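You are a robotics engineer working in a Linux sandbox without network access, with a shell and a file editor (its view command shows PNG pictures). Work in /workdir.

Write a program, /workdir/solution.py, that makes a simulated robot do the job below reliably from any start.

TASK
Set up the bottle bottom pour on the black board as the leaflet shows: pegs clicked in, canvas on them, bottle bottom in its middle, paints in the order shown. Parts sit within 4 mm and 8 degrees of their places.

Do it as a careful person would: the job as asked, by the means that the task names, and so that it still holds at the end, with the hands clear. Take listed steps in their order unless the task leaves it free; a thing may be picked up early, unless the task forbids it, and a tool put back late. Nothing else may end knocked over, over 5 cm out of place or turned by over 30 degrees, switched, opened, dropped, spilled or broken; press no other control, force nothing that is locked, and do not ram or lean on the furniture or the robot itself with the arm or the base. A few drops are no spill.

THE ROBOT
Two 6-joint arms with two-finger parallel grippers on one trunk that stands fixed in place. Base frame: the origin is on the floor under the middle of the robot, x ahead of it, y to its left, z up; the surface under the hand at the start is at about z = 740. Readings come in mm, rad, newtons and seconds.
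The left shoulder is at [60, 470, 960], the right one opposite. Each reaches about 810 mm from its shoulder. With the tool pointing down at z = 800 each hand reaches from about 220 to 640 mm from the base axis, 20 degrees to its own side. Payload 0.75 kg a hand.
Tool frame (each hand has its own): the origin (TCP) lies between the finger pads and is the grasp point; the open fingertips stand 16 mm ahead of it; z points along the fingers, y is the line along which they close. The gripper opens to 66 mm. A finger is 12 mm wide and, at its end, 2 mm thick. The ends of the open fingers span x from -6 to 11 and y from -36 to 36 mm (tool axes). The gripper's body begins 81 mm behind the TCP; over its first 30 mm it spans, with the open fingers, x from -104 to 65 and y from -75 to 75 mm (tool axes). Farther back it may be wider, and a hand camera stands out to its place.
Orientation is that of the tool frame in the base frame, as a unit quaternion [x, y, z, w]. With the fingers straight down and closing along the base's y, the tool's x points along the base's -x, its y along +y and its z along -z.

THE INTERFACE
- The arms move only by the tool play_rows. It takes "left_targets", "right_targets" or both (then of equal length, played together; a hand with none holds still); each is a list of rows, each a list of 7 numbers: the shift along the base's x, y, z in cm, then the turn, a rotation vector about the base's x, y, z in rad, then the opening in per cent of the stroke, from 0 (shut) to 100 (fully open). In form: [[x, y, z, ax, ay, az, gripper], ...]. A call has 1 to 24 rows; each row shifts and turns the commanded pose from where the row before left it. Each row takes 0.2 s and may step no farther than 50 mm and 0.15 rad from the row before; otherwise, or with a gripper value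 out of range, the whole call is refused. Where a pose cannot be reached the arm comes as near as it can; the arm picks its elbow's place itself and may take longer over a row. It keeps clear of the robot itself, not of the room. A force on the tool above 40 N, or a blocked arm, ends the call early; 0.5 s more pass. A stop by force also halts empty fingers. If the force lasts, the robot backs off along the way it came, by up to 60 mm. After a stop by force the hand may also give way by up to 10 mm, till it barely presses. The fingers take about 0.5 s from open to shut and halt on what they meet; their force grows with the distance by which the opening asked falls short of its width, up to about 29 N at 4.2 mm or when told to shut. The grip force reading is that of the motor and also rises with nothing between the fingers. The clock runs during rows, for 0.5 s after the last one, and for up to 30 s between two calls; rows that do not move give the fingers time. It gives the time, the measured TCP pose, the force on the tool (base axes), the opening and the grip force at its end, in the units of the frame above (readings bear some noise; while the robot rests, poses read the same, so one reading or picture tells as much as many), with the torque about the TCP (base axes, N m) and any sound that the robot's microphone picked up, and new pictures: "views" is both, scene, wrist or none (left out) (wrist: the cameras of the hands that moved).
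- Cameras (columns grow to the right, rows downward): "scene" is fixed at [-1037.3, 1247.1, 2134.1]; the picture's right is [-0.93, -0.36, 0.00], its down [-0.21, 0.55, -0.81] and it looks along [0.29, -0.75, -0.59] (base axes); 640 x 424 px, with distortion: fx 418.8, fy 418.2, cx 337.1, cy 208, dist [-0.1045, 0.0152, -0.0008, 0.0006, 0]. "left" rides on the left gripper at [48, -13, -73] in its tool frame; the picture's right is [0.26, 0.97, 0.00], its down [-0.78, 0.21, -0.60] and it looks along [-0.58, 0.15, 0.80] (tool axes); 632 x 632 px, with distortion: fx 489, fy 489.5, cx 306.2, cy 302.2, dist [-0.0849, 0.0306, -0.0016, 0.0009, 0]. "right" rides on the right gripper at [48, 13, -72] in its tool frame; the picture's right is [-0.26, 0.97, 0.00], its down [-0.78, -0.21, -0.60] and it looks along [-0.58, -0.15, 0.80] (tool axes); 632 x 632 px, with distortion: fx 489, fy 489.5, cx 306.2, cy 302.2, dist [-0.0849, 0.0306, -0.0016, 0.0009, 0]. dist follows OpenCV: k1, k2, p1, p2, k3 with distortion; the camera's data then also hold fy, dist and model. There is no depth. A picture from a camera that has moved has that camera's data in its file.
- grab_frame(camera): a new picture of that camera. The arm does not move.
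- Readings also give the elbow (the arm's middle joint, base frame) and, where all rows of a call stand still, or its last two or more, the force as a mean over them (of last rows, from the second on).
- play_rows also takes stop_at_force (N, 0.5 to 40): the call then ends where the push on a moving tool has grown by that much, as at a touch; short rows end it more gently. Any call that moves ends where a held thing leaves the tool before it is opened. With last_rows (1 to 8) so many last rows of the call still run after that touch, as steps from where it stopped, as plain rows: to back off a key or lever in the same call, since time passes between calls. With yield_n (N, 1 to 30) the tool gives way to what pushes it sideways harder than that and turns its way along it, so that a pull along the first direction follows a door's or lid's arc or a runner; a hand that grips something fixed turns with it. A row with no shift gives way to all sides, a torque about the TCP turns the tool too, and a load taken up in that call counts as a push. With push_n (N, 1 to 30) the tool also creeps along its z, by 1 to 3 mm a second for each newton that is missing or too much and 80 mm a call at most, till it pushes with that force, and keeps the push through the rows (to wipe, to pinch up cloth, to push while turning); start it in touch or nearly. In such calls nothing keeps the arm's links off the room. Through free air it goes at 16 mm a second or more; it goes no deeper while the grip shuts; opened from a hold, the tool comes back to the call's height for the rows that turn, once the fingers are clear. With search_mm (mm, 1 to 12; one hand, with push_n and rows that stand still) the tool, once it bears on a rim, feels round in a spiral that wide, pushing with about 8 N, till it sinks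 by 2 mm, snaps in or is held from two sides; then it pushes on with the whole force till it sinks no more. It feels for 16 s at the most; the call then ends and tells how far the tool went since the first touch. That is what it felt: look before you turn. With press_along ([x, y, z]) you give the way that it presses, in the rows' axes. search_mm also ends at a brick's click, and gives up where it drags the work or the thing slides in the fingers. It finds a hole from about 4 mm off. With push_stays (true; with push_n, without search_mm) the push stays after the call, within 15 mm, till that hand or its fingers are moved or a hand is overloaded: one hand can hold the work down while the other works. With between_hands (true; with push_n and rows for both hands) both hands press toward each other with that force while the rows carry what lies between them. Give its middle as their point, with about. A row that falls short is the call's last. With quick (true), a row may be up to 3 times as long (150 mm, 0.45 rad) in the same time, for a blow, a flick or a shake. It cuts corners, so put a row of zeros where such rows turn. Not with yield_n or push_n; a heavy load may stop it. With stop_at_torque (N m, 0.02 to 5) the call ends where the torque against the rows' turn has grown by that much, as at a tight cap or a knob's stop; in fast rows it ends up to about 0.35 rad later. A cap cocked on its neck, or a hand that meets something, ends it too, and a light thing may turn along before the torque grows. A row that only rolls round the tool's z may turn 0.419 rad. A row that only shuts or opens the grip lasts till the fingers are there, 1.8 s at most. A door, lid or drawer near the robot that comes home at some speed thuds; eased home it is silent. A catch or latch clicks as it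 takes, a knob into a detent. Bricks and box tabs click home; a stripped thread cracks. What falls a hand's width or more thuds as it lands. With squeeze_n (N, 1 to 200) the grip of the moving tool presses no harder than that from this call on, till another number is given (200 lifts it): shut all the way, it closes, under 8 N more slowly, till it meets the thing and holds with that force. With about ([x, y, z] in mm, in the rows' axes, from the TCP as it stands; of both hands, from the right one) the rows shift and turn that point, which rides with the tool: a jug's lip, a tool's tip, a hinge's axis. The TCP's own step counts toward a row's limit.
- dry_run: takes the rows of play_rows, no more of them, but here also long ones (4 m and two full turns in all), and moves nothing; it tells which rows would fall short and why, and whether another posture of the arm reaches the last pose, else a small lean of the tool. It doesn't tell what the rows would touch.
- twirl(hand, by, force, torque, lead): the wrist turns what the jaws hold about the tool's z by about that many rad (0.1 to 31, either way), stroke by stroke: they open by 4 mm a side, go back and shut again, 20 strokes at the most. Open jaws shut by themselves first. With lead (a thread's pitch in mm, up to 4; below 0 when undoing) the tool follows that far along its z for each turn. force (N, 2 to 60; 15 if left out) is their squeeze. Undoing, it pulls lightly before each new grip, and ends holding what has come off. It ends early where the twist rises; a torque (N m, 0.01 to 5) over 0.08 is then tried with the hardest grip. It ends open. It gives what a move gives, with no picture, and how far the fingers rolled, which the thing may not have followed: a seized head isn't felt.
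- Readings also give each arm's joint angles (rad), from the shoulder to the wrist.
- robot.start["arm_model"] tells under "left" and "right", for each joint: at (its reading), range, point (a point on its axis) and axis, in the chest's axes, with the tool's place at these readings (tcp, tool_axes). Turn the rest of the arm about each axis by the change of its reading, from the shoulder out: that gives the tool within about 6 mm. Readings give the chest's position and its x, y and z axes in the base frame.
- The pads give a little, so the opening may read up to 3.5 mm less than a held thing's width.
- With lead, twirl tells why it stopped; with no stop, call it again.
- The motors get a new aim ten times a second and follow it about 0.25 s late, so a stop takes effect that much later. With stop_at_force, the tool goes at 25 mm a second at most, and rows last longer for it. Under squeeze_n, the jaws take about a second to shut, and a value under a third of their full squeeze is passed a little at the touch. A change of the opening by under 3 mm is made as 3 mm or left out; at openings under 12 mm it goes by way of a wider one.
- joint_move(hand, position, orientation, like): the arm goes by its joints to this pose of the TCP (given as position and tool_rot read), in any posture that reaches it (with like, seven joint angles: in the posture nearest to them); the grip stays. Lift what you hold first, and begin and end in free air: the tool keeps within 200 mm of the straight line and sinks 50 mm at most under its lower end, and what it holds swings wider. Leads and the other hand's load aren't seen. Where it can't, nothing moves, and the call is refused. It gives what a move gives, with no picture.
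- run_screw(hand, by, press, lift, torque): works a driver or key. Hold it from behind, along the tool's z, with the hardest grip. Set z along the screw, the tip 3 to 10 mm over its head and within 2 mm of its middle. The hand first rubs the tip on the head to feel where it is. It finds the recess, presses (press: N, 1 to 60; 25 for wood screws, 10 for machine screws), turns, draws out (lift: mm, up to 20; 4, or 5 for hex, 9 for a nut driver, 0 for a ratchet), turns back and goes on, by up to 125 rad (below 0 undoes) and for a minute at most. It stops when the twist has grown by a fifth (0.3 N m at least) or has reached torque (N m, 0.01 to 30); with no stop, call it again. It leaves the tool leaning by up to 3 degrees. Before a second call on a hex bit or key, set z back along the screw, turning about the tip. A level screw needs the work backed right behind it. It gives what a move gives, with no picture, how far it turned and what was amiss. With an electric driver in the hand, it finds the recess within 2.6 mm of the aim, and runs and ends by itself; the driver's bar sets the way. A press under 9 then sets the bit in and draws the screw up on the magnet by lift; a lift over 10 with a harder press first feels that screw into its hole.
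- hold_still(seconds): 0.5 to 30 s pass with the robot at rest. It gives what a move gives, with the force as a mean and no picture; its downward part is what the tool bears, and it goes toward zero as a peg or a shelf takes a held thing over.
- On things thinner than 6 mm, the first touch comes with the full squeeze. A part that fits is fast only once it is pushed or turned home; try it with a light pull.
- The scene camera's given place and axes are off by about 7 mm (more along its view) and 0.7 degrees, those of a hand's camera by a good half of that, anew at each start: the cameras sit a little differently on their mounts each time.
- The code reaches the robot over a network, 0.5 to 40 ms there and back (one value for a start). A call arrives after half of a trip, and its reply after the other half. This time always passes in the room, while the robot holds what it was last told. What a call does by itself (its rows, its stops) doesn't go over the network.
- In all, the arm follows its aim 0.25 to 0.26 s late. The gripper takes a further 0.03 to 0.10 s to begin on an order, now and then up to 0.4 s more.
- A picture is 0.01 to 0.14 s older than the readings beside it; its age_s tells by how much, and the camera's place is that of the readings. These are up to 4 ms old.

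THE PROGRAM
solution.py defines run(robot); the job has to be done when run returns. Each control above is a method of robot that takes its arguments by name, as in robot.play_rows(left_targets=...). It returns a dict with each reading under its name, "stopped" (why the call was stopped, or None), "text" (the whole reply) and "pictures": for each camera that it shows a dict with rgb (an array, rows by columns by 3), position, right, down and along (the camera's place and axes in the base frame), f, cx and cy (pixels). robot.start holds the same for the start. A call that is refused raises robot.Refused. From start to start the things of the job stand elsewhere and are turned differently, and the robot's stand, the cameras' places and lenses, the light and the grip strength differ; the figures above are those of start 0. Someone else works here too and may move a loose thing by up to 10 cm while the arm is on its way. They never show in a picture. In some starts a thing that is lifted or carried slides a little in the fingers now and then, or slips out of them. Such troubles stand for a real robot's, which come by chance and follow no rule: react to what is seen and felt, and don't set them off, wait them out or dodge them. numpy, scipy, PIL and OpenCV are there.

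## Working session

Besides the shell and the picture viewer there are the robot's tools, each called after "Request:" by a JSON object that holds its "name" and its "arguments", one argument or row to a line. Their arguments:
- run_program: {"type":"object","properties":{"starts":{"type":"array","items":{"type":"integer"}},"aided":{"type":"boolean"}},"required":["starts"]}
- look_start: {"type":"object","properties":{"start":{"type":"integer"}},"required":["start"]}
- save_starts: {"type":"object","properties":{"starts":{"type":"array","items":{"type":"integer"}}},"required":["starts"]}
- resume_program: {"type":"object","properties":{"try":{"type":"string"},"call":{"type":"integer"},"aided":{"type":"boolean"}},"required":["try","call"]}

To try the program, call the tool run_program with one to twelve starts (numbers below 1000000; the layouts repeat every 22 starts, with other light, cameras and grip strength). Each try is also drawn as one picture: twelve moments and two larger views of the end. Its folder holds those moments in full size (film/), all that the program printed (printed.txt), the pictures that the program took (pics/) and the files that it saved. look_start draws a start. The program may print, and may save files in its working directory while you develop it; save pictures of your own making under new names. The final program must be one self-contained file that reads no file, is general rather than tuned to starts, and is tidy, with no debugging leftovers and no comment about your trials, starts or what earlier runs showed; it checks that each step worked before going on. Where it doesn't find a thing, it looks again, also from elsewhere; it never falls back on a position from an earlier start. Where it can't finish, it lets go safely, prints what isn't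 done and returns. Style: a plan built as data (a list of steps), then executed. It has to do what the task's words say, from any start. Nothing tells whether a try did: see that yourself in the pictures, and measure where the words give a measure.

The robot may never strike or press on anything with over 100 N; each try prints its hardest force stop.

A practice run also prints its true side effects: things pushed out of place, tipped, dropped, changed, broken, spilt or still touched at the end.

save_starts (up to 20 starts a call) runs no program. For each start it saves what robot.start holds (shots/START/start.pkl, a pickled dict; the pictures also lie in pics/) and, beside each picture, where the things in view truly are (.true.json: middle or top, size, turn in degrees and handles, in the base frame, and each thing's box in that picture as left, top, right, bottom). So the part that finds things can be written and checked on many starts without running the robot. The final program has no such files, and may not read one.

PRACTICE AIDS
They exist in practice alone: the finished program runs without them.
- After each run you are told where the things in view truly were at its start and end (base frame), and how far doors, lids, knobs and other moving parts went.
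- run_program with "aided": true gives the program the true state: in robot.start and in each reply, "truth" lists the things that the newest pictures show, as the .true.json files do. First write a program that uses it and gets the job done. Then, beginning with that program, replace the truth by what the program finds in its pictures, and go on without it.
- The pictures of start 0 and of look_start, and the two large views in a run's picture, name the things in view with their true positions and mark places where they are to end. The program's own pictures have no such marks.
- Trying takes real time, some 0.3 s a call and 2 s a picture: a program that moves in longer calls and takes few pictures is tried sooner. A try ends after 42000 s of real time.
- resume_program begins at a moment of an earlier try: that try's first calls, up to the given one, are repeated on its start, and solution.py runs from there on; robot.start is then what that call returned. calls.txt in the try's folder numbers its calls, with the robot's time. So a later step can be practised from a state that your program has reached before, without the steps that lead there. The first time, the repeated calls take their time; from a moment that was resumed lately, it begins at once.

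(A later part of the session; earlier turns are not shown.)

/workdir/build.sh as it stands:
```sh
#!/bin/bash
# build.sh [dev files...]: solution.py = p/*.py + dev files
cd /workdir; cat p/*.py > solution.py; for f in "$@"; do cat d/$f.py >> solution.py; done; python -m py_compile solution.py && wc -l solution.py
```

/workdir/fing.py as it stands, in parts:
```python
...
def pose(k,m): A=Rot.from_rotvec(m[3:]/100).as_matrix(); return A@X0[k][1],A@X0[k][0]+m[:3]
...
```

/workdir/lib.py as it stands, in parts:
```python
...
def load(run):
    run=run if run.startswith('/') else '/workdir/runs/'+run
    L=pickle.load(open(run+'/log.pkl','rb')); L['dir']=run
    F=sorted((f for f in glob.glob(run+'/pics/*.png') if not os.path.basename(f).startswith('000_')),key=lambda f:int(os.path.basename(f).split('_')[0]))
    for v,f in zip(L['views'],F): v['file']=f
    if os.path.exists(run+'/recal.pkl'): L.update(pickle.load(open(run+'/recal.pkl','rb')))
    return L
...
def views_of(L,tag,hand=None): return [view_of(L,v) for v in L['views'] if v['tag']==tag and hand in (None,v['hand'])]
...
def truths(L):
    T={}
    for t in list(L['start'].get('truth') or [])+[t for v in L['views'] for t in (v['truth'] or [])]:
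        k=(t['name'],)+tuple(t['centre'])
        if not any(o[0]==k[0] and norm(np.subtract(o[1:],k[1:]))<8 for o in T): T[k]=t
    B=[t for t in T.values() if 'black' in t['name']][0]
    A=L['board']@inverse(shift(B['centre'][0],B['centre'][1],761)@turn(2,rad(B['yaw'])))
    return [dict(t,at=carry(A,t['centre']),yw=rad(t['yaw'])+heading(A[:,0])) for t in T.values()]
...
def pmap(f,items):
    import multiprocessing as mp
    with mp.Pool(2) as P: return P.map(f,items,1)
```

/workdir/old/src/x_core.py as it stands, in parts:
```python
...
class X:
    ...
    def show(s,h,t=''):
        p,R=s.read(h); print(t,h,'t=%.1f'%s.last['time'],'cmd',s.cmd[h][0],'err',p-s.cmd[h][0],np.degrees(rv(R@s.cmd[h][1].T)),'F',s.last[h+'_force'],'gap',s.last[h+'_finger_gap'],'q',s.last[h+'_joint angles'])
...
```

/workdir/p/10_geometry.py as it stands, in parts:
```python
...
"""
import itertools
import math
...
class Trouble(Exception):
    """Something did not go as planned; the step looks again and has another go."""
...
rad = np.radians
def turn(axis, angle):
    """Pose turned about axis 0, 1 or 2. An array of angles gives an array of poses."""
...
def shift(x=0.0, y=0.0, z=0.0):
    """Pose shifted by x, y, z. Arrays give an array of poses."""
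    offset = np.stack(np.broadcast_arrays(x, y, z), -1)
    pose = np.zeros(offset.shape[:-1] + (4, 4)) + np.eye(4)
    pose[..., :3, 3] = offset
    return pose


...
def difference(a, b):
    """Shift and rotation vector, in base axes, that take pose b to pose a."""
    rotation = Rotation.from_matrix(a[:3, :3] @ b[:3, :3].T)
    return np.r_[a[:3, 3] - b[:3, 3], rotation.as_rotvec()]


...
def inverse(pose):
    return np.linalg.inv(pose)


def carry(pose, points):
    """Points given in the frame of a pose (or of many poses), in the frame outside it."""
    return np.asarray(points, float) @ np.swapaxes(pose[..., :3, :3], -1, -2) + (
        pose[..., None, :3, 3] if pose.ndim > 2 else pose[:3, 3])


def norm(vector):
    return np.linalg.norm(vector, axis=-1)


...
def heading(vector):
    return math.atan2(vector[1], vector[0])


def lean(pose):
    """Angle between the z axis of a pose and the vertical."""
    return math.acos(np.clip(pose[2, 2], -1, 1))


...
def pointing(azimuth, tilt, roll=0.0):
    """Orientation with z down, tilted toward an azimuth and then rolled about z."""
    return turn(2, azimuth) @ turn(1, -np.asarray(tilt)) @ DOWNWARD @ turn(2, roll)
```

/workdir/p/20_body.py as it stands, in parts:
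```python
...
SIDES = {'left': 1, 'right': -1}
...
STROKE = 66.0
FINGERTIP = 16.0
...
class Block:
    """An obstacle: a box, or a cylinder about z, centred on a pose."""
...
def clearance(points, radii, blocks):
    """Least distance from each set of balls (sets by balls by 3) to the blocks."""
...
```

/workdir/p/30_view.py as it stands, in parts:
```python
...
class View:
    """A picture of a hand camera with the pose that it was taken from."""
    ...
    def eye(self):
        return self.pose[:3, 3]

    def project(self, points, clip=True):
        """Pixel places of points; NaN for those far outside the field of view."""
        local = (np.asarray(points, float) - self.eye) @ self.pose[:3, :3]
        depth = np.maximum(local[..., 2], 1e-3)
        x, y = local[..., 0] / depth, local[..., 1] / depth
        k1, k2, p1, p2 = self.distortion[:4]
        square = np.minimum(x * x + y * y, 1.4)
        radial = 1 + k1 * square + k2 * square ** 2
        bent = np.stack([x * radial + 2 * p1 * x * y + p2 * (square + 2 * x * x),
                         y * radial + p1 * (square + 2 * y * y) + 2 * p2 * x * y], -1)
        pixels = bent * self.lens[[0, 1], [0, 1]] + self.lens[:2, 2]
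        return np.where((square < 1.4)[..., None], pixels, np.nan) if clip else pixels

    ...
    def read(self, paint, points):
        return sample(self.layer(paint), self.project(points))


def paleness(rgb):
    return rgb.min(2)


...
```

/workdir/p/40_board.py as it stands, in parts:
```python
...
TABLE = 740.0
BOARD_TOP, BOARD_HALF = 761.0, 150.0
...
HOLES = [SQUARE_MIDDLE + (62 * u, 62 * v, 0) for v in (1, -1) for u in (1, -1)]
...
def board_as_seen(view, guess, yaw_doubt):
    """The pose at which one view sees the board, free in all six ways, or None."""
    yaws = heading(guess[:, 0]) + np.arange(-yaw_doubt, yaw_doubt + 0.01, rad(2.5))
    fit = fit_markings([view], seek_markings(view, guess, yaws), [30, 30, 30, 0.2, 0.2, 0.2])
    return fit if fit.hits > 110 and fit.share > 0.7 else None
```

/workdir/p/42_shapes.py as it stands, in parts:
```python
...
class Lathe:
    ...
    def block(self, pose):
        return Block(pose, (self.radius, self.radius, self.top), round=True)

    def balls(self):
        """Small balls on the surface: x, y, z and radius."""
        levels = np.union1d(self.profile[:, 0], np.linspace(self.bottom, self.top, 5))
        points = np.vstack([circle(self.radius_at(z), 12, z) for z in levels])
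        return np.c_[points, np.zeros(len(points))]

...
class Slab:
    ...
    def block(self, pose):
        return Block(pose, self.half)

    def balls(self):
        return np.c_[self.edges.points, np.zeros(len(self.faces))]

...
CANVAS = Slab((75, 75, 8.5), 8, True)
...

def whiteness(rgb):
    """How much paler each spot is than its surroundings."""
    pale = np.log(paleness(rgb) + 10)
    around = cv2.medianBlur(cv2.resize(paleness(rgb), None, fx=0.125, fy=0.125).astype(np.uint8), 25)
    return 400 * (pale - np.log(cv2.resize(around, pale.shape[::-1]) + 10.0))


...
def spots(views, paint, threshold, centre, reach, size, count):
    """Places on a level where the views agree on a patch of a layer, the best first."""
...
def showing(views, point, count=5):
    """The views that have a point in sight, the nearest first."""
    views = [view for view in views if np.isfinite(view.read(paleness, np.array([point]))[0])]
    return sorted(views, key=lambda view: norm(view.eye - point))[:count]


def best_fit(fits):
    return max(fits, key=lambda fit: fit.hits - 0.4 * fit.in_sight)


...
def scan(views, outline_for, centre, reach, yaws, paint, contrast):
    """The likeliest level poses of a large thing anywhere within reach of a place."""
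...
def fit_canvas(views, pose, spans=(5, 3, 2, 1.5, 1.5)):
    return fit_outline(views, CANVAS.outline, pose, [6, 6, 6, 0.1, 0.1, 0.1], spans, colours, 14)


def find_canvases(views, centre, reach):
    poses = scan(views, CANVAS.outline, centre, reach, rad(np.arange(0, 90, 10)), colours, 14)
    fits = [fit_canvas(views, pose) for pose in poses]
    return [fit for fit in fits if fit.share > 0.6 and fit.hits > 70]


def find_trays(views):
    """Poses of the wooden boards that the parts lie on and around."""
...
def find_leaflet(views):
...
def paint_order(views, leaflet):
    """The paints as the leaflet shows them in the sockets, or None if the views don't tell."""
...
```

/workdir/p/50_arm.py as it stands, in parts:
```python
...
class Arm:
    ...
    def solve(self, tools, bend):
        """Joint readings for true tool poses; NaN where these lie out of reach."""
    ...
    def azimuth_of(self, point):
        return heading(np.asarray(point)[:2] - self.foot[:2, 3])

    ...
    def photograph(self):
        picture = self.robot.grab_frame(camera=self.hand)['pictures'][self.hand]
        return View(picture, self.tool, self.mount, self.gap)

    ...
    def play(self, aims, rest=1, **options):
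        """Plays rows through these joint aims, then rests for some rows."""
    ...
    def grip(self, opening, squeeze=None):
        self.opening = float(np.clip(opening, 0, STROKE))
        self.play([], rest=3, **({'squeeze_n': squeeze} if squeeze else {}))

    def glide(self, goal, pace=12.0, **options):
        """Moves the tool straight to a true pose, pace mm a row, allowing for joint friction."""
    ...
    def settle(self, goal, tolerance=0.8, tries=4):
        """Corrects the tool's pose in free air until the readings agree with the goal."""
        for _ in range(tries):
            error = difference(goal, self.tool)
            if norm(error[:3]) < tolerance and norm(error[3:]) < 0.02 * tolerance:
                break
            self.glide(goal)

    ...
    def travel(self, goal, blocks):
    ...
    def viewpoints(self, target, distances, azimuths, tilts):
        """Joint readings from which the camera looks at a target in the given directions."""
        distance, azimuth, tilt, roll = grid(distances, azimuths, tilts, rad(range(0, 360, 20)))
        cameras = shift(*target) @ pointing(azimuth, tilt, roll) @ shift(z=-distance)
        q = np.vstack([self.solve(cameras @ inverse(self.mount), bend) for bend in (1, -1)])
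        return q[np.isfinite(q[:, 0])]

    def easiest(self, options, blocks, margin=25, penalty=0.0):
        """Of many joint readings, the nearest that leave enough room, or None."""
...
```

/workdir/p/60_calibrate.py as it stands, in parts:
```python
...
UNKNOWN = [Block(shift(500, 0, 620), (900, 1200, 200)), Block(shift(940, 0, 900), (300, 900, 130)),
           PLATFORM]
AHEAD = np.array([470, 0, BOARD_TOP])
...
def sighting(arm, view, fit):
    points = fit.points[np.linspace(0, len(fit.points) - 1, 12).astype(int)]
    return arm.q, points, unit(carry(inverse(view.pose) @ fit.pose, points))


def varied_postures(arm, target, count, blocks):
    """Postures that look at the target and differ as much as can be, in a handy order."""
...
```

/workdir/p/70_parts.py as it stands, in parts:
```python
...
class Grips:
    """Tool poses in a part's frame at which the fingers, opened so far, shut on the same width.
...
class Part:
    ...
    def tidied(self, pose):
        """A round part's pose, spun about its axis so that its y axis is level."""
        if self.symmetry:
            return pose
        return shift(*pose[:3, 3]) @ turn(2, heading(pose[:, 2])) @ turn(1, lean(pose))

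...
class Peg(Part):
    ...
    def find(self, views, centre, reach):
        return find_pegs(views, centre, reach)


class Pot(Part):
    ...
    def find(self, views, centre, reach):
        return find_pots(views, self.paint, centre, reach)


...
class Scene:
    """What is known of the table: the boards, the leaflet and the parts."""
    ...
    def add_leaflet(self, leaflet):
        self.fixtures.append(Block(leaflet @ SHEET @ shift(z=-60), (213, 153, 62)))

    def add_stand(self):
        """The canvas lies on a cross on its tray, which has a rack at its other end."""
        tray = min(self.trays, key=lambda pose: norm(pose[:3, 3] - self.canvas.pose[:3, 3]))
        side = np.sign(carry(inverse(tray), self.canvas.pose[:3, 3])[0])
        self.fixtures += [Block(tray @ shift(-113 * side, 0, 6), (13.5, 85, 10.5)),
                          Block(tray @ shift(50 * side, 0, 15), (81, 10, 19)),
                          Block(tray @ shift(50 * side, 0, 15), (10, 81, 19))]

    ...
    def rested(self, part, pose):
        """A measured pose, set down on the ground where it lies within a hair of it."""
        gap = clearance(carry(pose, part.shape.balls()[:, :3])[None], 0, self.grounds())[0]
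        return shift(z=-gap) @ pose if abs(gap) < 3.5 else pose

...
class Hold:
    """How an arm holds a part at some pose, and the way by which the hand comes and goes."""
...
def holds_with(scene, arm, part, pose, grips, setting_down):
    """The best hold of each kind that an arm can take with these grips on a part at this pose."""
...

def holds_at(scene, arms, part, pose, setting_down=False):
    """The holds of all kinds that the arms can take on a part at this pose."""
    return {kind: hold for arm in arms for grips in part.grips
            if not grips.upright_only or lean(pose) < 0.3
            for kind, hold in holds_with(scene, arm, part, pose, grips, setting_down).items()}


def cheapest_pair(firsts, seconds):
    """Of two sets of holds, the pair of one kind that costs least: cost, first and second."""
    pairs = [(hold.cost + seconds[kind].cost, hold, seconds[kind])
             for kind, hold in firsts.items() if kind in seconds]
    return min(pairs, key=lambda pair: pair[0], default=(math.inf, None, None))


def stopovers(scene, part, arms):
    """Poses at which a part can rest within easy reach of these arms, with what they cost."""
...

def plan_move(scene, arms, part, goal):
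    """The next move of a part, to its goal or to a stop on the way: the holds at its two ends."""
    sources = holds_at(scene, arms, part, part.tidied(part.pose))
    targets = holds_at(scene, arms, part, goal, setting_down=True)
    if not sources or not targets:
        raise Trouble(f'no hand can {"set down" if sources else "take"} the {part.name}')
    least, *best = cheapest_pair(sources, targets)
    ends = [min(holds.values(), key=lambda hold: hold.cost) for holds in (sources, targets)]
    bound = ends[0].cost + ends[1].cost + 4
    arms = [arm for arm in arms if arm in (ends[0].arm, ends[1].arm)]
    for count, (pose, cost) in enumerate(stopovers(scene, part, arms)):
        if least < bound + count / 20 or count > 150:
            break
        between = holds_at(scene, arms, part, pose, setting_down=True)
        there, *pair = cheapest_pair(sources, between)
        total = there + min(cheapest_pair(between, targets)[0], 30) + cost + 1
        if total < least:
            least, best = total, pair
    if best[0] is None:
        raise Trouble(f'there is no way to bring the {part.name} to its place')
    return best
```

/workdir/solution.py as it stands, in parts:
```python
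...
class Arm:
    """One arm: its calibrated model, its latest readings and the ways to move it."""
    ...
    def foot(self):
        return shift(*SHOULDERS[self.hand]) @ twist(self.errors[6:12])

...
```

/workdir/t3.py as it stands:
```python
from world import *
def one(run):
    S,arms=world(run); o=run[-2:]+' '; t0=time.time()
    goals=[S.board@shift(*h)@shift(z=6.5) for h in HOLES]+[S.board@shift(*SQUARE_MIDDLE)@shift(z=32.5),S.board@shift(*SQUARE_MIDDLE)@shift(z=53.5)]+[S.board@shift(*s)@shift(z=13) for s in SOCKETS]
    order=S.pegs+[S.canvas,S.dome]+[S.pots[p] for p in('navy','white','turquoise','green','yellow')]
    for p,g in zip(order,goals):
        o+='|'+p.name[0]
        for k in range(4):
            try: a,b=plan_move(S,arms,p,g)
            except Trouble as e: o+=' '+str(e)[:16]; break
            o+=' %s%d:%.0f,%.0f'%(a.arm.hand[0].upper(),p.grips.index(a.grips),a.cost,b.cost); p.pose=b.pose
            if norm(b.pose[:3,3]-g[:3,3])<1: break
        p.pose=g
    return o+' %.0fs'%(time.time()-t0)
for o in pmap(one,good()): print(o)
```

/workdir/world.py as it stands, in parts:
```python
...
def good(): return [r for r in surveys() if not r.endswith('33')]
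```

```bash
cd /workdir; python - <<'EOF'
s=open('/workdir/p/70_parts.py').read()
s=s.replace("enumerate(stopovers(scene, part, arms)):","enumerate(stopovers(scene, part, arms) if part.attitudes else []):")
open('/workdir/p/70_parts.py','w').write(s)
EOF
time python t3.py
```

```text
t0 |p L1:1,1 R0:1,1|p L0:1,0|p L0:0,0|p L1:1,1 L0:0,0|c L0:2,2|b R0:0,1|n R2:0,3|w R1:0,0|t R0:0,0|g R0:0,0|y R0:0,0 20s
23 |p L0:0,0 R0:1,1|p L0:1,0|p L0:1,1|p L0:0,0|c L0:2,2|b R0:0,2|n R0:0,0 L0:0,0|w R0:0,0 L1:1,2|t no hand can set |g R1:1,2|y R1:0,1 20s
24 |p L1:3,1 L0:0,2|p L1:1,1 L0:1,1|p L0:2,0 R0:1,1|p L0:1,1|c L0:2,2|b R0:0,1|n R1:1,1|w R0:0,1|t R0:0,0|g R0:0,0|y R2:0,0 R2:0,1 28s
25 |p no hand can take|p L0:1,1|p L0:0,0|p no hand can take|c L0:2,2|b R0:0,1|n R2:0,0 L2:1,0|w R0:0,1|t R0:0,0|g R0:0,0|y R0:0,0 17s
26 |p L0:0,0 R0:1,1|p L0:3,1|p L0:3,1|p L0:2,1 L0:0,0|c L0:2,2|b R0:0,2|n R2:1,0 L2:1,0|w R1:0,1|t R2:0,0 R2:0,1|g R2:0,0 R2:2,1|y R0:0,0 25s
27 |p L0:1,1|p L0:2,0|p L0:1,0 R0:1,1|p L0:2,0 R0:1,1|c L0:2,3|b R0:0,1|n R0:0,0|w R0:0,0|t R0:0,0|g R1:0,1|y R1:0,3 20s
28 |p L0:2,0 L0:1,1|p L0:0,0 L0:0,0|p L1:1,1 L0:0,0|p L0:0,0|c L0:2,2|b R0:0,2|n R2:1,1 L0:0,0|w R0:0,0 L0:0,0|t R0:0,0 L1:0,1|g R1:1,1|y R2:0,1 26s
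29 |p L0:1,0|p L0:0,0|p L0:0,0|p L0:1,1|c no hand can take|b L0:0,2|n no hand can take|w R2:0,1 L0:0,0|t R0:3,0 R1:1,1|g R0:0,0|y R2:0,0 18s
30 |p L0:2,0 L0:1,0|p L0:2,1|p L1:1,1 L0:0,0|p L0:1,1 L0:0,0|c L0:2,2|b R0:0,2|n R2:1,1 L0:0,0|w R0:0,0 L0:0,0|t R0:0,0 L1:0,1|g R1:1,1|y R1:0,0 27s
31 |p L1:2,1 R0:2,1|p L0:1,0|p L0:0,0 L0:0,0|p L0:0,0|c L0:2,2|b R0:0,2|n R2:0,1 L2:0,1|w R2:0,1 L0:0,0|t R1:0,0|g R0:0,0|y R0:0,0 24s
32 |p no hand can take|p L0:2,0|p L0:0,0|p L1:2,1 L0:0,0|c L0:2,2|b R0:0,2|n R0:0,0 L0:0,0|w R1:0,1|t R2:0,1|g R0:0,0|y R0:0,0 20s
34 |p L1:1,1 L0:0,1|p L0:0,0|p L0:0,0|p L1:2,1 L0:0,0|c L0:2,2|b R0:0,2|n R0:0,0 L0:1,0|w R1:1,1|t R1:0,0|g R0:0,0|y R2:1,0 R2:0,0 22s
35 |p L0:0,0 R0:1,0|p L0:2,1|p L0:2,0 R0:1,0|p L0:1,0|c L0:2,2|b R0:0,1|n R1:1,1|w R1:0,0|t R2:0,0|g R0:0,0|y R0:0,0 19s
36 |p L0:1,0|p L0:0,0 L0:0,0|p L0:1,0 L0:0,0|p L0:1,0|c L0:2,2|b R0:0,2|n R0:0,0 L0:0,0|w R2:0,2 L0:0,0|t R1:1,1|g R0:0,0|y R2:0,1 23s
37 |p L1:1,1 R0:1,1|p L0:1,0|p L0:0,0|p L0:1,1 L0:0,0|c L0:2,2|b R0:0,2|n R0:0,0 L1:0,1|w R1:1,2|t R1:0,0|g R0:0,0|y R0:0,0 23s
38 |p L0:0,0|p L0:1,0 R0:1,1|p no hand can take|p L0:3,0 R0:1,1|c L0:2,3|b R0:0,2|n R0:0,0|w R0:0,0|t R0:0,0|g R0:0,0|y R2:1,1 20s
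39 |p L0:0,0 R0:1,1|p L0:0,0|p L1:1,1 R0:1,0|p L0:4,1|c L0:2,2|b R0:0,1|n R1:1,1|w R0:0,0|t R0:0,0|g R0:0,0|y R2:0,0 19s
41 |p L0:0,0 R0:0,0|p R0:2,1|p L0:0,0|p L0:0,0|c L0:2,2|b R0:0,2|n R1:0,0|w R2:0,0 R2:1,1|t R2:0,0|g R0:0,0|y R0:0,0 23s
42 |p L1:2,1 L0:1,1|p no hand can take|p L0:1,0 L0:0,0|p L0:1,0|c L0:2,2|b R0:0,2|n R0:0,0 L0:0,0|w R0:0,0 L1:0,2|t R2:0,0 L1:1,3|g no hand can set |y R2:1,2 22s
43 |p L0:0,1|p L0:0,0|p L0:3,1|p L0:3,1|c L0:2,2|b R0:0,1|n R2:0,0 L2:1,0|w R0:0,1|t R2:0,0|g R0:0,0|y R0:0,0 16s
real	3m39.103s
user	6m58.116s
sys	0m15.037s
```

```bash
cd /workdir; python - <<'EOF'
s=open('/workdir/p/70_parts.py').read()
a=s.index('def holds_at(')
b=s.index('def cheapest_pair(')
s=s[:a]+'''def holds_at(scene, arms, part, pose, setting_down=False, held=None):
    """The holds of all kinds that the arms can take on a part at this pose, or keep on it."""
    choices = [(arm, grips) for arm in arms for grips in part.grips
               if not grips.upright_only or lean(pose) < 0.3] + ([held] if held else [])
    return {kind: hold for arm, grips in choices
            for kind, hold in holds_with(scene, arm, part, pose, grips, setting_down).items()}


'''+s[b:]
s=s.replace('''def plan_move(scene, arms, part, goal):
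    """The next move of a part, to its goal or to a stop on the way: the holds at its two ends."""
    sources = holds_at(scene, arms, part, part.tidied(part.pose))
    targets = holds_at(scene, arms, part, goal, setting_down=True)
''','''def plan_move(scene, arms, part, goal, held=None):
    """The next move of a part, to its goal or to a stop on the way: the holds at its two ends.

    held gives the arm and its grip if the part is in the hand already.
    """
    sources = ({(*held, 0): Hold(*held, part.pose, held[0].tool, Z, held[0].q, 0.0)} if held
               else holds_at(scene, arms, part, part.tidied(part.pose)))
    targets = holds_at(scene, arms, part, goal, True, held)
''').replace("between = holds_at(scene, arms, part, pose, setting_down=True)","between = holds_at(scene, arms, part, pose, True, held)")
s=s.replace('''total = there + min(cheapest_pair(between, targets)[0], 30) + cost + 1''','''anew = {kind: hold for kind, hold in between.items() if kind[:2] != held}
        total = there + min(cheapest_pair(anew, targets)[0], 30) + cost + 1''')
open('/workdir/p/70_parts.py','w').write(s)

s=open('/workdir/p/30_view.py').read()
s=s.replace('''    def project(self, points, clip=True):''','''    def from_tool(self):
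        """The same view, placed in the tool's frame."""
        view = copy.copy(self)
        view.tool, view.pose = np.eye(4), inverse(self.tool) @ self.pose
        return view

    def project(self, points, clip=True):''')
open('/workdir/p/30_view.py','w').write(s)
s=open('/workdir/p/10_geometry.py').read()
s=s.replace("import itertools","import copy\nimport itertools")
open('/workdir/p/10_geometry.py','w').write(s)
EOF
cat > p/80_lookout.py <<'EOF'
# ------------------------------------------------------------------------------ looking

MIDDLE = np.array([480, 0, TABLE])
# Rounds of views over the left half of the table, mirrored for the right half: the x and y looked
# at, and the tilt and azimuth of the camera in degrees.
SURVEY = [[(370, 220, 8, 0), (370, 450, 8, 0), (620, 450, 22, 0), (620, 220, 22, 0), (480, 340, 40, 0),
           (480, 340, 40, -80), (480, 340, 40, 70), (450, 30, 20, -50)],
          [(280, 100, 12, -90), (270, 340, 15, -90), (400, 620, 15, 30), (650, 600, 30, 20),
           (730, 340, 35, -10), (640, 60, 30, -40), (520, 250, 30, -40), (480, 420, 25, 140)]]


class Lookout:
    """Moves the arms about, one at a time, and keeps the scene up to date with their cameras."""

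    def __init__(self, robot):
        self.arms = [Arm(robot, hand) for hand in SIDES]
        self.scene, self.parked, self.surveyed = None, set(), False

    def blocks(self, without=None):
        return self.scene.blocks(without) if self.surveyed else UNKNOWN

    def park(self, arm):
        if arm not in self.parked:
            arm.travel(arm.solve(shift(330, arm.foot[1, 3], 1010) @ pointing(0, 0.3), 1), self.blocks())
            self.parked.add(arm)

    def go(self, arm, q, without=None):
        for other in self.arms:
            if other is not arm:
                self.park(other)
        self.parked.discard(arm)
        arm.travel(q, self.blocks(without))

    def view(self, arm, target, distances, azimuths, tilts):
        """A list with a picture of the target from the handiest of these directions, if any will do."""
        q = arm.easiest(arm.viewpoints(target, distances, azimuths, tilts), self.blocks() + UNKNOWN[:1])
        if q is None:
            return []
        arm.grip(STROKE)
        self.go(arm, q)
        return [arm.photograph()]

    def look_around(self, target, distance, count):
        """Pictures of a place from several sides, taken by the arm that is nearer or at work."""
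        arm = min(self.arms, key=lambda arm: norm(target[:2] - arm.foot[:2, 3]) + 150 * (arm in self.parked))
        views = []
        for swing, tilts in ((-55, (25, 35)), (55, (25, 35)), (0, (8, 15, 25)), (180, (15, 25)), (0, (45, 55))):
            if len(views) < count:
                azimuths = arm.azimuth_of(target) + rad(swing + np.array([-15, 0, 15]))
                views += self.view(arm, target, [distance, 1.2 * distance], azimuths, rad(tilts))
        return views

    def find_board(self, arm):
        """Seeks the black board ahead. Returns its rough pose and a sighting of it."""
        for offset, tilt in itertools.product(((0, 0), (0, -110), (0, 110), (110, 0)), (15, 28)):
            target = AHEAD + [*offset, 0]
            for view in self.view(arm, target, [430, 400], [arm.azimuth_of(target)], rad([tilt])):
                fit = board_as_seen(view, shift(*target), math.pi)
                if fit:
                    return (shift(*fit.pose[:2, 3], BOARD_TOP) @ turn(2, heading(fit.pose[:, 0])),
                            sighting(arm, view, fit))
        raise Trouble('the black board is not to be seen')

    def calibrate(self):
        """Both arms look at the board from many postures, which tells their errors and its pose."""
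        for arm in self.arms:
            self.park(arm)
        board, first = self.find_board(self.arms[0])
        sightings = {arm: [] for arm in self.arms}
        sightings[self.arms[0]].append(first)
        for arm in self.arms:
            for q in varied_postures(arm, board[:3, 3], 13, UNKNOWN):
                self.go(arm, q)
                view = arm.photograph()
                fit = board_as_seen(view, board, rad(10))
                if fit:
                    sightings[arm].append(sighting(arm, view, fit))
                    if len(sightings[arm]) in (3, 6):
                        board, _ = calibrate(self.arms, sightings, board)
            board, misses = calibrate(self.arms, sightings, board)
            if len(sightings[arm]) < 7 or np.median(misses) > 0.003:
                raise Trouble(f'the {arm.hand} arm could not be calibrated')
        self.scene = Scene(board)

    def sweep(self, places):
        views = []
        for arm in sorted(self.arms, key=lambda arm: arm in self.parked):
            side = SIDES[arm.hand]
            for x, y, tilt, azimuth in places:
                views += self.view(arm, np.array([x, y * side, TABLE + 10]), [370, 400],
                                   rad(azimuth * side + np.array([-10, 10])), rad([tilt]))
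        return views

    def claim(self, part, fits):
        """Gives a part the best of these fits that no other part stands in the way of."""
        others = [other.shape.block(other.pose) for other in self.scene.others(part)]
        fits = [fit for fit in fits if clearance(fit.pose[None, None, :3, 3], 0, others)[0] > 0.4 * part.shape.top]
        if fits:
            part.pose = self.scene.rested(part, best_fit(fits).pose)
        return bool(fits)

    def survey(self):
        """Finds the trays and all parts, with more pictures for as long as something is missing."""
        scene, views = self.scene, []
        for places in SURVEY:
            views += self.sweep(places)
            scene.trays = find_trays(views)
            for part in scene.parts:
                if part.pose is None:
                    self.claim(part, part.find(views, MIDDLE, 700))
            missing = [part.name for part in scene.parts if part.pose is None] + ['tray'] * (len(scene.trays) < 2)
            if not missing:
                scene.add_stand()
                return
        raise Trouble(f'not found: {", ".join(missing)}')

    def read_leaflet(self):
        """Finds the leaflet and returns the order of the paints that it shows."""
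        views = []
        for distance, (x, y), tilt in ((480, (760, 0), 60), (420, (760, -120), 55), (420, (760, 120), 55)):
            for arm in sorted(self.arms, key=lambda arm: arm in self.parked):
                azimuths = rad(np.array([-15, -25]) * SIDES[arm.hand])
                views += self.view(arm, np.array([x, y, 850]), [distance], azimuths, rad([tilt]))
            fit = find_leaflet(views)
            order = fit and paint_order(views, fit.pose)
            if order:
                self.scene.add_leaflet(fit.pose)
                return order
        raise Trouble('the leaflet cannot be read')

    def locate(self, part):
        """Finds a part anew: close to where it was last seen, then farther and farther around."""
        centre, part.pose, views = part.pose[:3, 3].copy(), None, []
        centre[2] = min(centre[2], BOARD_TOP + 35)
        near = 4.5 * norm(part.shape.balls()[:, :2]).max() ** 0.5 + 190
        for distance, reach, count in ((near, 50, 2), (380, 170, 3)):
            views += self.look_around(centre, distance, count)
            if self.claim(part, part.find(views, centre, reach)):
                return
        for places in SURVEY:
            views += self.sweep(places)
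            if self.claim(part, part.find(views, MIDDLE, 700)):
                return
        raise Trouble(f'the {part.name} is nowhere to be seen')
EOF
sed -n '/^def find_canvases/,/^def find_trays/p' p/42_shapes.py
```

```text
def find_canvases(views, centre, reach):
    poses = scan(views, CANVAS.outline, centre, reach, rad(np.arange(0, 90, 10)), colours, 14)
    fits = [fit_canvas(views, pose) for pose in poses]
    return [fit for fit in fits if fit.share > 0.6 and fit.hits > 70]


def find_trays(views):
```

```bash
cd /workdir; python - <<'EOF'
s=open('/workdir/p/42_shapes.py').read()
a=s.index('def find_canvases('); b=s.index('def find_trays(')
s=s[:a]+'''def find_canvases(views, centre, reach):
    for level in (TABLE + 50, TABLE + 35, TABLE + 18):
        for spot in spots(views, brightness, 120, [*centre[:2], level + CANVAS.top], reach, 100, 3):
            near = showing(views, spot, 6)
            poses = scan(near, CANVAS.outline, spot - CANVAS.top * Z, 150, rad(np.arange(0, 90, 10)),
                         colours, 14)
            fit = best_fit(fit_canvas(near, pose) for pose in poses)
            if fit.share > 0.6 and fit.hits > 70:
                return [fit]
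    return []


'''+s[b:]
s=s.replace('''def whiteness(rgb):''','''def brightness(rgb):
    """Paleness in per cent of the picture's median."""
    return 100 * paleness(rgb) / (np.median(paleness(rgb)) + 1)


def whiteness(rgb):''')
open('/workdir/p/42_shapes.py','w').write(s)
EOF
cat > t1.py <<'EOF'
from world import *
def one(run):
    L=load(run); V=views_of(L,'survey'); t0=time.time(); t=[t for t in truths(L) if t['name']=='small blank canvas'][0]
    f=find_canvases(V,MIDDLE,700)
    return run[-2:]+(' %s %.2f %.0fs'%(np.round(f[0].pose[:3,3]-t['at'],1),f[0].share,time.time()-t0) if f else ' none')
print(' | '.join(pmap(one,good())))
EOF
python t1.py
cat > p/85_worker.py <<'EOF'
# ------------------------------------------------------------------------------ handling

class Worker(Lookout):
    """Takes parts, carries them and sets them down, and checks each of these by sight."""

    def __init__(self, robot):
        super().__init__(robot)
        self.held = None

    def confirm(self, part, views, pose, slack=4.0):
        """The pose of a part that the views show close to where it is thought to be, or None."""
        fit = part.fit(views, pose, [slack, slack, 0.7, 0.1, 0.1, 0.15], (slack + 1, 3, 2, 1.2, 1.2))
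        if fit.share > 0.55 and fit.hits > 15 and norm(difference(fit.pose, pose)[:3]) < 1.5 * slack:
            return self.scene.rested(part, fit.pose)
        return None

    def approach(self, arm, goal, way, stop):
        """Goes to a pose along a way, straightening up where there are stop mm still to go."""
        for distance, pace in ((stop, 12), (0, 4)):
            pose = shift(*way * distance) @ goal
            if arm.glide(pose, pace):
                raise Trouble(f"the {arm.hand} arm stopped: {arm.reply['stopped']}")
            arm.settle(pose)

    def take(self, part, hold):
        """Picks a part up. Returns False if it is not where it was thought to be."""
        arm, grips = hold.arm, hold.grips
        self.go(arm, hold.hover)
        arm.grip(grips.opening)
        pose = self.confirm(part, [arm.photograph()], hold.pose)
        if pose is None:
            return False
        grip = inverse(hold.pose) @ hold.tool
        part.pose, hover = pose, shift(*hold.way * HOVER) @ pose @ grip
        try:
            self.approach(arm, pose @ grip, hold.way, 20)
            arm.grip(0, part.squeeze)
            if not -5 < arm.gap - grips.width < 3:
                raise Trouble(f'the fingers missed the {part.name}')
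        except Trouble:
            arm.grip(grips.opening)
            arm.glide(hover)
            raise
        self.hold(arm, part, grips, grip)
        arm.glide(shift(z=HOVER) @ arm.tool if part is self.scene.canvas else hover, 6)
        return True

    def hold(self, arm, part, grips, grip):
        self.held = arm, Grips(grips.width, grips.opening, grip[None], np.zeros(1))
        balls = part.shape.balls()
        arm.load = np.c_[carry(inverse(grip), balls[:, :3]), balls[:, 3]]

    def inspect_grip(self, part):
        """Looks at how the part lies in the hand. Returns the picture."""
        arm, grips = self.held
        view = arm.photograph()
        if arm.gap < grips.width - 8:
            raise Trouble(f'the {part.name} has slipped from the fingers')
        pivot = shift(PAD_X, 0, FINGERTIP - 6)
        poses = pivot @ turn(1, rad([0, -20, 20, -40, 40])) @ inverse(pivot) @ inverse(grips.tools[0])
        fit = best_fit(part.fit([view.from_tool()], pose, [4, 0.7, 4, 0.03, 0.25, 0.03], (5, 3, 2, 1, 1))
                       for pose in poses)
        if fit.share > 0.5 and fit.hits > 12:
            self.hold(arm, part, grips, inverse(fit.pose))
        return view

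    def aim_at(self, part, pose):
        """The hold that sets the part in the hand down at this pose, or None."""
        holds = holds_with(self.scene, self.held[0], part, pose, self.held[1], True)
        return next(iter(holds.values()), None)

    def bring(self, part, pose):
        """Carries the part in the hand to hover over a pose. Returns the hold that sets it down."""
        arm = self.held[0]
        hold = self.aim_at(part, pose)
        self.go(arm, hold.hover, part)
        self.inspect_grip(part)
        hold.tool = hold.pose @ self.held[1].tools[0]
        return hold

    def release(self, part, hold):
        """Opens the fingers and withdraws the hand."""
        arm = hold.arm
        part.pose = arm.tool @ inverse(self.held[1].tools[0])
        arm.grip(hold.grips.opening)
        self.held, arm.load = None, np.zeros((0, 4))
        arm.glide(shift(*hold.way * HOVER) @ arm.tool, 6)

    def set_down(self, part, hold):
        self.approach(hold.arm, hold.tool, Z, 8)

    def plug_in(self, part, hold):
        arm = hold.arm
        self.approach(arm, shift(z=14) @ hold.tool, Z, 10)
        arm.play([], rest=10, push_n=25, search_mm=4, press_along=[0, 0, -1])
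        arm.aim = arm.q.copy()
EOF
cat > d/log.py <<'EOF'
# ---- development only: log of all calls
import pickle, time as _time, traceback, base64, io, os
np.set_printoptions(precision=1, suppress=True, linewidth=170)
_LOG = open('dev.txt', 'w')
def say(*a): print(*a, file=_LOG, flush=True)
class Spy:
    def __init__(s, robot):
        s._r = robot; s.start = robot.start; s.Refused = robot.Refused; s.log = []; s.views = []; s.tag = ''; s.n = 0; s.states = {}
    def __getattr__(s, name):
        f = getattr(s._r, name)
        def call(**k):
            s.n += 1
            try: r = f(**k)
            except s.Refused as e: say('#%d REFUSED' % s.n, name, str(e)[:200]); raise
            s.log.append((name, k, {a: b for a, b in r.items() if a != 'pictures'}, s.n, s.tag))
            extra = [l for l in r['text'].split('\n') if l.strip() and not l.startswith(('time', 'left_', 'right_', 'chest', 'picture', 'truth'))]
            if name != 'grab_frame' and (extra or r['stopped']): say('   #%d' % s.n, r['stopped'], '|'.join(extra)[:300])
            return r
        return call
    def save(s, **extra):
        pickle.dump(dict(log=s.log, views=s.views, start={a: b for a, b in s.start.items() if a != 'pictures'}, **extra), open('log.pkl', 'wb'))
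def _photograph(arm):
    r = arm.robot.grab_frame(camera=arm.hand); picture = r['pictures'][arm.hand]
    arm.robot.views.append(dict(hand=arm.hand, q=arm.q.copy(), gap=arm.gap, errors=arm.errors.copy(), tag=arm.robot.tag, call=arm.robot.n, truth=r.get('truth'),
                                meta={a: b for a, b in picture.items() if a != 'rgb'}))
    v = View(picture, arm.tool, arm.mount, arm.gap); v.number = len(arm.robot.views) - 1; v.truth = r.get('truth'); return v
Arm.photograph = _photograph
def fmt(d): return '[%.1f %.1f %.1f | %.1f %.1f %.1f]' % (*d[:3], *np.degrees(d[3:]))
def state_of(w):
    return dict(n=w.arms[0].robot.n, arms=[dict(errors=a.errors, aim=a.aim, rising=a.rising, opening=a.opening) for a in w.arms], parked=[a.hand for a in w.parked],
                board=w.scene.board, trays=w.scene.trays, fixtures=[(b.pose, b.half) for b in w.scene.fixtures], poses=[p.pose for p in w.scene.parts], order=getattr(w, 'order', None))
def checkpoint(w, name):
    say('== checkpoint', name, 'call', w.arms[0].robot.n); pickle.dump(state_of(w), open('state_%s.pkl' % name.replace(' ', '_'), 'wb'))
def restore(w, S):
    for a, d in zip(w.arms, S['arms']): vars(a).update(d)
    w.arms[0].robot.n = S['n']; w.parked = {a for a in w.arms if a.hand in S['parked']}; w.scene = Scene(S['board']); w.scene.trays = S['trays']; w.surveyed = True
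    w.scene.fixtures = [Block(*b) for b in S['fixtures']]; w.order = S['order']
    for p, P in zip(w.scene.parts, S['poses']): p.pose = P
EOF
cat > d/body.py <<'EOF'
def run(robot):
    robot = Spy(robot); w = Worker(robot)
    try:
        body(robot, w)
    except Exception:
        say(traceback.format_exc()); print(traceback.format_exc()[-600:])
    finally:
        robot.save(errors={a.hand: a.errors for a in w.arms}, board=w.scene and w.scene.board)
EOF
cat > d/setup.py <<'EOF'
def body(robot, w):
    t = _time.time(); robot.tag = 'cal'; w.calibrate(); say('cal', _time.time() - t)
    robot.tag = 'leaflet'; w.order = w.read_leaflet(); say(w.order, _time.time() - t)
    robot.tag = 'survey'; w.survey(); w.surveyed = True; say('survey', _time.time() - t)
    for a in w.arms: w.park(a)
    checkpoint(w, 'ready')
    for p in w.scene.parts: say(p.name, p.pose[:3, 3], np.degrees(lean(p.pose)).round())
EOF
./build.sh log body setup
```

```text
t0 [ 3.   0.4 -0.7] 0.84 1s | 23 [ 5.8 -0.7  0.4] 0.60 1s | 24 [ 1.2  0.1 -0.9] 0.90 1s | 25 [ 0.7 -0.  -1.1] 0.86 1s | 26 [ 1.9 -0.8  0.3] 0.80 1s | 27 [ 1.9  2.8 -0.7] 0.82 1s | 28 [3.1 0.7 0.1] 0.79 1s | 29 [ 2.2 -0.  -0.5] 0.83 1s | 30 [ 2.3  0.7 -0.4] 0.90 1s | 31 [ 3.2 -0.2 -0.5] 0.88 1s | 32 [ 2.1 -0.3 -0.9] 0.77 1s | 34 [ 2.4 -0.  -0.2] 0.84 1s | 35 [ 2.7 -0.  -0.5] 0.87 1s | 36 [ 4.6  0.5 -1.4] 0.90 1s | 37 [ 5.2 -0.1 -0.7] 0.86 1s | 38 [ 0.8 -0.1 -0.5] 0.79 1s | 39 [ 0.7 -0.   0.4] 0.82 1s | 41 [ 3.1  0.  -0.3] 0.88 1s | 42 [ 2.1  0.2 -1.3] 0.78 1s | 43 [ 0.8 -0.2  0.2] 0.82 1s
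1679 solution.py
```

Request:
{"name": "run_program", "arguments": {
  "starts": [0,2],
  "aided": true
}}

```text
start 0: the program ran to its end; ended at 250 s after 223 calls; force stops 0; side effects: none; picture: runs/015_start0/film.png
truly, at the start (base frame, mm): black pouring board middle [436.0, -47.0, 750.0], turned -91.0 degrees; small blank canvas middle [495.0, 250.0, 787.0], turned -91.0 degrees; small bottle bottom middle [338.0, -253.0, 762.0], turned -73.0 degrees; navy paint pot middle [395.0, -517.0, 760.0], turned 4.0 degrees; white paint pot middle [486.0, -294.0, 775.0], turned -133.0 degrees; turquoise paint pot middle [583.0, -441.0, 775.0], turned 34.0 degrees; green paint pot middle [348.0, -350.0, 775.0], turned -91.0 degrees; yellow paint pot middle [499.0, -393.0, 775.0], turned 24.0 degrees; red peg middle [384.0, 318.0, 758.0], turned -78.0 degrees; red peg middle [522.0, 125.0, 749.0], turned -108.0 degrees; paint pot board middle [448.0, -350.0, 744.0], turned -90.0 degrees; canvas board middle [445.0, 252.0, 759.0], turned -91.0 degrees; pouring leaflet middle [786.0, -30.0, 873.0], turned -93.0 degrees
truly, at the end (base frame, mm): black pouring board middle [436.0, -47.0, 750.0], turned -91.0 degrees; small blank canvas middle [495.0, 250.0, 787.0], turned -91.0 degrees; small bottle bottom middle [338.0, -253.0, 762.0], turned -73.0 degrees; navy paint pot middle [395.0, -517.0, 760.0], turned 4.0 degrees; white paint pot middle [486.0, -294.0, 775.0], turned -133.0 degrees; turquoise paint pot middle [583.0, -441.0, 775.0], turned 34.0 degrees; green paint pot middle [348.0, -350.0, 775.0], turned -91.0 degrees; yellow paint pot middle [499.0, -393.0, 775.0], turned 24.0 degrees; red peg middle [307.0, 348.0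, 758.0], turned -31.0 degrees; red peg middle [256.0, 207.0, 749.0], turned 95.0 degrees; red peg middle [384.0, 318.0, 758.0], turned -78.0 degrees; red peg middle [522.0, 125.0, 749.0], turned -108.0 degrees; paint pot board middle [448.0, -350.0, 744.0], turned -90.0 degrees; canvas board middle [445.0, 252.0, 759.0], turned -91.0 degrees

start 2: the program ran to its end; ended at 243 s after 220 calls; force stops 0; side effects: none; picture: runs/015_start2/film.png
truly, at the start (base frame, mm): black pouring board middle [462.0, -64.0, 750.0], turned -88.0 degrees; small blank canvas middle [485.0, 267.0, 787.0], turned -85.0 degrees; small bottle bottom middle [303.0, -292.0, 762.0], turned -152.0 degrees; navy paint pot middle [339.0, -426.0, 775.0], turned 176.0 degrees; white paint pot middle [448.0, -300.0, 775.0], turned -90.0 degrees; turquoise paint pot middle [382.0, -260.0, 775.0], turned 4.0 degrees; green paint pot middle [521.0, -270.0, 775.0], turned -18.0 degrees; yellow paint pot middle [654.0, -455.0, 760.0], turned -68.0 degrees; red peg middle [527.0, 138.0, 749.0], turned -95.0 degrees; red peg middle [442.0, 367.0, 759.0], turned -58.0 degrees; red peg middle [354.0, 260.0, 759.0], turned 5.0 degrees; red peg middle [296.0, 250.0, 758.0], turned 21.0 degrees; paint pot board middle [448.0, -350.0, 744.0], turned -90.0 degrees; canvas board middle [435.0, 262.0, 759.0], turned -85.0 degrees
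truly, at the end (base frame, mm): black pouring board middle [462.0, -64.0, 750.0], turned -88.0 degrees; small blank canvas middle [485.0, 267.0, 787.0], turned -85.0 degrees; small bottle bottom middle [303.0, -292.0, 762.0], turned -152.0 degrees; navy paint pot middle [339.0, -426.0, 775.0], turned 176.0 degrees; white paint pot middle [448.0, -300.0, 775.0], turned -90.0 degrees; turquoise paint pot middle [382.0, -260.0, 775.0], turned 4.0 degrees; green paint pot middle [521.0, -270.0, 775.0], turned -18.0 degrees; yellow paint pot middle [654.0, -455.0, 760.0], turned -68.0 degrees; red peg middle [527.0, 138.0, 749.0], turned -95.0 degrees; red peg middle [442.0, 367.0, 759.0], turned -58.0 degrees; red peg middle [354.0, 260.0, 759.0], turned 5.0 degrees; red peg middle [296.0, 250.0, 758.0], turned 21.0 degrees; paint pot board middle [448.0, -350.0, 744.0], turned -90.0 degrees; canvas board middle [435.0, 262.0, 759.0], turned -85.0 degrees
```

```bash
cd /workdir; cat runs/015_start0/dev.txt; cat runs/015_start2/dev.txt | head -8; tail -3 runs/015_start0/calls.txt
cat > res.sh <<'EOF'
#!/bin/bash
# res.sh RUN STATE dev...: solution.py that restores a checkpoint
cd /workdir; r=$1; s=$2; shift 2; ./build.sh log body "$@" >/dev/null
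python - <<PY
import base64,pickle
b=open('runs/$r/state_$s.pkl','rb').read()
open('solution.py','a').write("\nSTATE = pickle.loads(base64.b64decode(%r))\n"%base64.b64encode(b))
print('call',pickle.loads(b)['n'])
PY
EOF
chmod +x res.sh
```

```text
   #5 None left joints allow a turn about the tool's z of: [2.967, -2.967]
   #7 None right joints allow a turn about the tool's z of: [2.967, -2.967]
   #8 None left joints allow a turn about the tool's z of: [2.967, -2.967]
   #11 None left joints allow a turn about the tool's z of: [4.887, -1.047]
   #14 None left joints allow a turn about the tool's z of: [5.76, -0.175]
   #18 None left joints allow a turn about the tool's z of: [5.76, -0.175]
   #22 None left joints allow a turn about the tool's z of: [4.363, -1.745]
   #26 None left joints allow a turn about the tool's z of: [5.585, -0.349]
   #30 None left joints allow a turn about the tool's z of: [2.967, -2.967]
   #34 None left joints allow a turn about the tool's z of: [3.142, -2.793]
   #38 None left joints allow a turn about the tool's z of: [0.349, -5.76]
   #42 None left joints allow a turn about the tool's z of: [2.793, -3.142]
   #46 None left joints allow a turn about the tool's z of: [1.047, -4.887]
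   #51 None left joints allow a turn about the tool's z of: [2.443, -3.491]
   #55 None left joints allow a turn about the tool's z of: [0.698, -5.411]
   #59 None left joints allow a turn about the tool's z of: [0.175, -5.76]
   #65 None left joints allow a turn about the tool's z of: [4.189, -1.745]
   #70 None left joints allow a turn about the tool's z of: [2.967, -2.967]
   #73 None right joints allow a turn about the tool's z of: [2.443, -3.491]
   #77 None right joints allow a turn about the tool's z of: [3.316, -2.618]
   #81 None right joints allow a turn about the tool's z of: [0.349, -5.585]
   #86 None right joints allow a turn about the tool's z of: [5.76, -0.175]
   #90 None right joints allow a turn about the tool's z of: [5.76, -0.175]
   #94 None right joints allow a turn about the tool's z of: [3.491, -2.618]
   #98 None right joints allow a turn about the tool's z of: [5.411, -0.698]
   #102 None right joints allow a turn about the tool's z of: [5.76, -0.175]
   #108 None right joints allow a turn about the tool's z of: [2.443, -3.491]
   #112 None right joints allow a turn about the tool's z of: [0.349, -5.76]
   #117 None right joints allow a turn about the tool's z of: [1.396, -4.538]
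   #123 None right joints allow a turn about the tool's z of: [1.92, -4.014]
   #127 None right joints allow a turn about the tool's z of: [4.189, -1.745]
cal 123.9699592590332
   #129 None right joints allow a turn about the tool's z of: [4.189, -1.745]
   #131 None right joints allow a turn about the tool's z of: [2.967, -3.142]
   #133 None left joints allow a turn about the tool's z of: [2.967, -2.967]
   #137 None right joints allow a turn about the tool's z of: [2.967, -2.967]
   #140 None left joints allow a turn about the tool's z of: [3.142, -2.967]
['navy', 'white', 'turquoise', 'green', 'yellow'] 134.6848783493042
   #142 None left joints allow a turn about the tool's z of: [3.142, -2.967]
   #144 None left joints allow a turn about the tool's z of: [4.014, -1.92]
   #146 None left joints allow a turn about the tool's z of: [4.014, -1.92]
   #149 None left joints allow a turn about the tool's z of: [3.316, -2.793]
   #151 None left joints allow a turn about the tool's z of: [3.316, -2.793]
   #153 None left joints allow a turn about the tool's z of: [3.84, -2.094]
   #155 None left joints allow a turn about the tool's z of: [3.84, -2.094]
   #157 None left joints allow a turn about the tool's z of: [4.189, -1.745]
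   #159 None left joints allow a turn about the tool's z of: [4.189, -1.745]
   #162 None left joints allow a turn about the tool's z of: [3.665, -2.269]
   #164 None left joints allow a turn about the tool's z of: [3.665, -2.269]
   #167 None left joints allow a turn about the tool's z of: [5.934, 0.0]
   #169 None left joints allow a turn about the tool's z of: [5.934, 0.0]
   #173 None left joints allow a turn about the tool's z of: [5.585, -0.349]
   #175 None left joints allow a turn about the tool's z of: [5.585, -0.349]
   #178 None left joints allow a turn about the tool's z of: [5.236, -0.873]
   #180 None right joints allow a turn about the tool's z of: [2.967, -2.967]
   #183 None left joints allow a turn about the tool's z of: [2.967, -2.967]
   #185 None right joints allow a turn about the tool's z of: [1.745, -4.189]
   #187 None right joints allow a turn about the tool's z of: [1.745, -4.189]
   #190 None right joints allow a turn about the tool's z of: [2.269, -3.665]
   #192 None right joints allow a turn about the tool's z of: [2.269, -3.665]
   #194 None right joints allow a turn about the tool's z of: [2.094, -3.84]
   #196 None right joints allow a turn about the tool's z of: [2.094, -3.84]
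   #199 None right joints allow a turn about the tool's z of: [1.745, -4.189]
   #201 None right joints allow a turn about the tool's z of: [1.745, -4.189]
   #204 None right joints allow a turn about the tool's z of: [2.269, -3.665]
   #206 None right joints allow a turn about the tool's z of: [2.269, -3.665]
   #209 None right joints allow a turn about the tool's z of: [5.061, -0.873]
   #211 None right joints allow a turn about the tool's z of: [5.061, -0.873]
   #215 None right joints allow a turn about the tool's z of: [5.585, -0.524]
   #217 None right joints allow a turn about the tool's z of: [5.585, -0.524]
   #219 None right joints allow a turn about the tool's z of: [4.712, -1.222]
survey 207.59068870544434
   #223 None right joints allow a turn about the tool's z of: [2.967, -2.967]
== checkpoint ready call 223
peg 1 [384.6 317.4 758.5] 88.0
peg 2 [308.1 347.5 758.4] 90.0
peg 3 [523.  124.1 749.8] 91.0
peg 4 [256.5 206.1 749.5] 90.0
canvas [495.6 249.6 786.5] 0.0
bottle bottom [ 338.9 -255.   761.1] 0.0
navy paint [ 395.8 -517.1  761.1] 84.0
white paint [ 486.7 -294.6  774.6] 0.0
green paint [ 349.2 -350.7  774.6] 0.0
turquoise paint [ 584.  -441.6  774.7] 1.0
yellow paint [ 499.9 -393.5  774.7] 1.0
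   #4 None left joints allow a turn about the tool's z of: [2.967, -2.967]
   #7 None right joints allow a turn about the tool's z of: [2.967, -2.967]
   #8 None left joints allow a turn about the tool's z of: [2.967, -2.967]
   #11 None left joints allow a turn about the tool's z of: [4.887, -1.047]
   #14 None left joints allow a turn about the tool's z of: [4.363, -1.745]
   #18 None left joints allow a turn about the tool's z of: [3.491, -2.618]
   #22 None left joints allow a turn about the tool's z of: [2.967, -2.967]
   #27 None left joints allow a turn about the tool's z of: [1.222, -4.712]
221 247.7 s joint_move
222 249.0 s joint_move
223 250.0 s play_rows
```

```bash
cd /workdir; sed -i "s/'chest', 'picture', 'truth'))\]/'chest', 'picture', 'truth')) and 'allow a turn' not in l]/" d/log.py
cat > d/trace.py <<'EOF'
def traced(cls, name, show):
    f = getattr(cls, name)
    def g(self, *a, **k):
        r = f(self, *a, **k); t = show(self, r, *a, **k)
        if t: say(t)
        return r
    setattr(cls, name, g)
def force(a): return np.array(a.reply[a.hand + '_force']).round()
traced(Arm, 'glide', lambda a, r, goal, *x, **k: VERBOSE and '    #%d glide err %s F%s' % (a.robot.n, fmt(difference(a.tool, goal)), force(a)))
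traced(Arm, 'grip', lambda a, r, o, *x, **k: o == 0 and '  #%d shut gap %.1f F%s' % (a.robot.n, a.gap, force(a)))
traced(Worker, 'approach', lambda w, r, a, goal, *x: '  #%d approach err %s' % (a.robot.n, fmt(difference(a.tool, goal))))
traced(Worker, 'confirm', lambda w, r, part, views, pose, *x: '  v%d confirm %s' % (views[-1].number, r is not None and fmt(difference(r, pose))))
_inspect = Worker.inspect_grip
def inspect(w, part):
    before = inverse(w.held[1].tools[0]); v = _inspect(w, part); say('  v%d in hand %s' % (v.number, fmt(difference(inverse(w.held[1].tools[0]), before)))); w.arms[0].robot.views[-1]['held'] = (part.name, inverse(w.held[1].tools[0])); return v
Worker.inspect_grip = inspect
VERBOSE = False
def describe(h): return '%s g%d tilt %.0f cost %.1f' % (h.arm.hand, h.grips.width, 180 - np.degrees(lean(h.tool)), h.cost)
EOF
cat > d/e1.py <<'EOF'
VERBOSE = True
def body(robot, w):
    restore(w, STATE); S = w.scene
    for peg, hole in list(zip(S.pegs, HOLES))[1:3]:
        goal = S.board @ shift(*hole) @ shift(z=6.5)
        a, b = plan_move(S, w.arms, peg, goal); say(peg.name, describe(a), '->', describe(b))
        if not w.take(peg, a): say('not there'); return
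        w.inspect_grip(peg); h = w.bring(peg, b.pose)
        w.plug_in(peg, h); say('after push', fmt(difference(h.arm.tool, h.tool)), force(h.arm), h.arm.reply['text'][-300:])
        w.release(peg, h); w.confirm(peg, [h.arm.photograph()], goal)
EOF
./res.sh 015_start0 ready trace e1
```

```text
call 223
```

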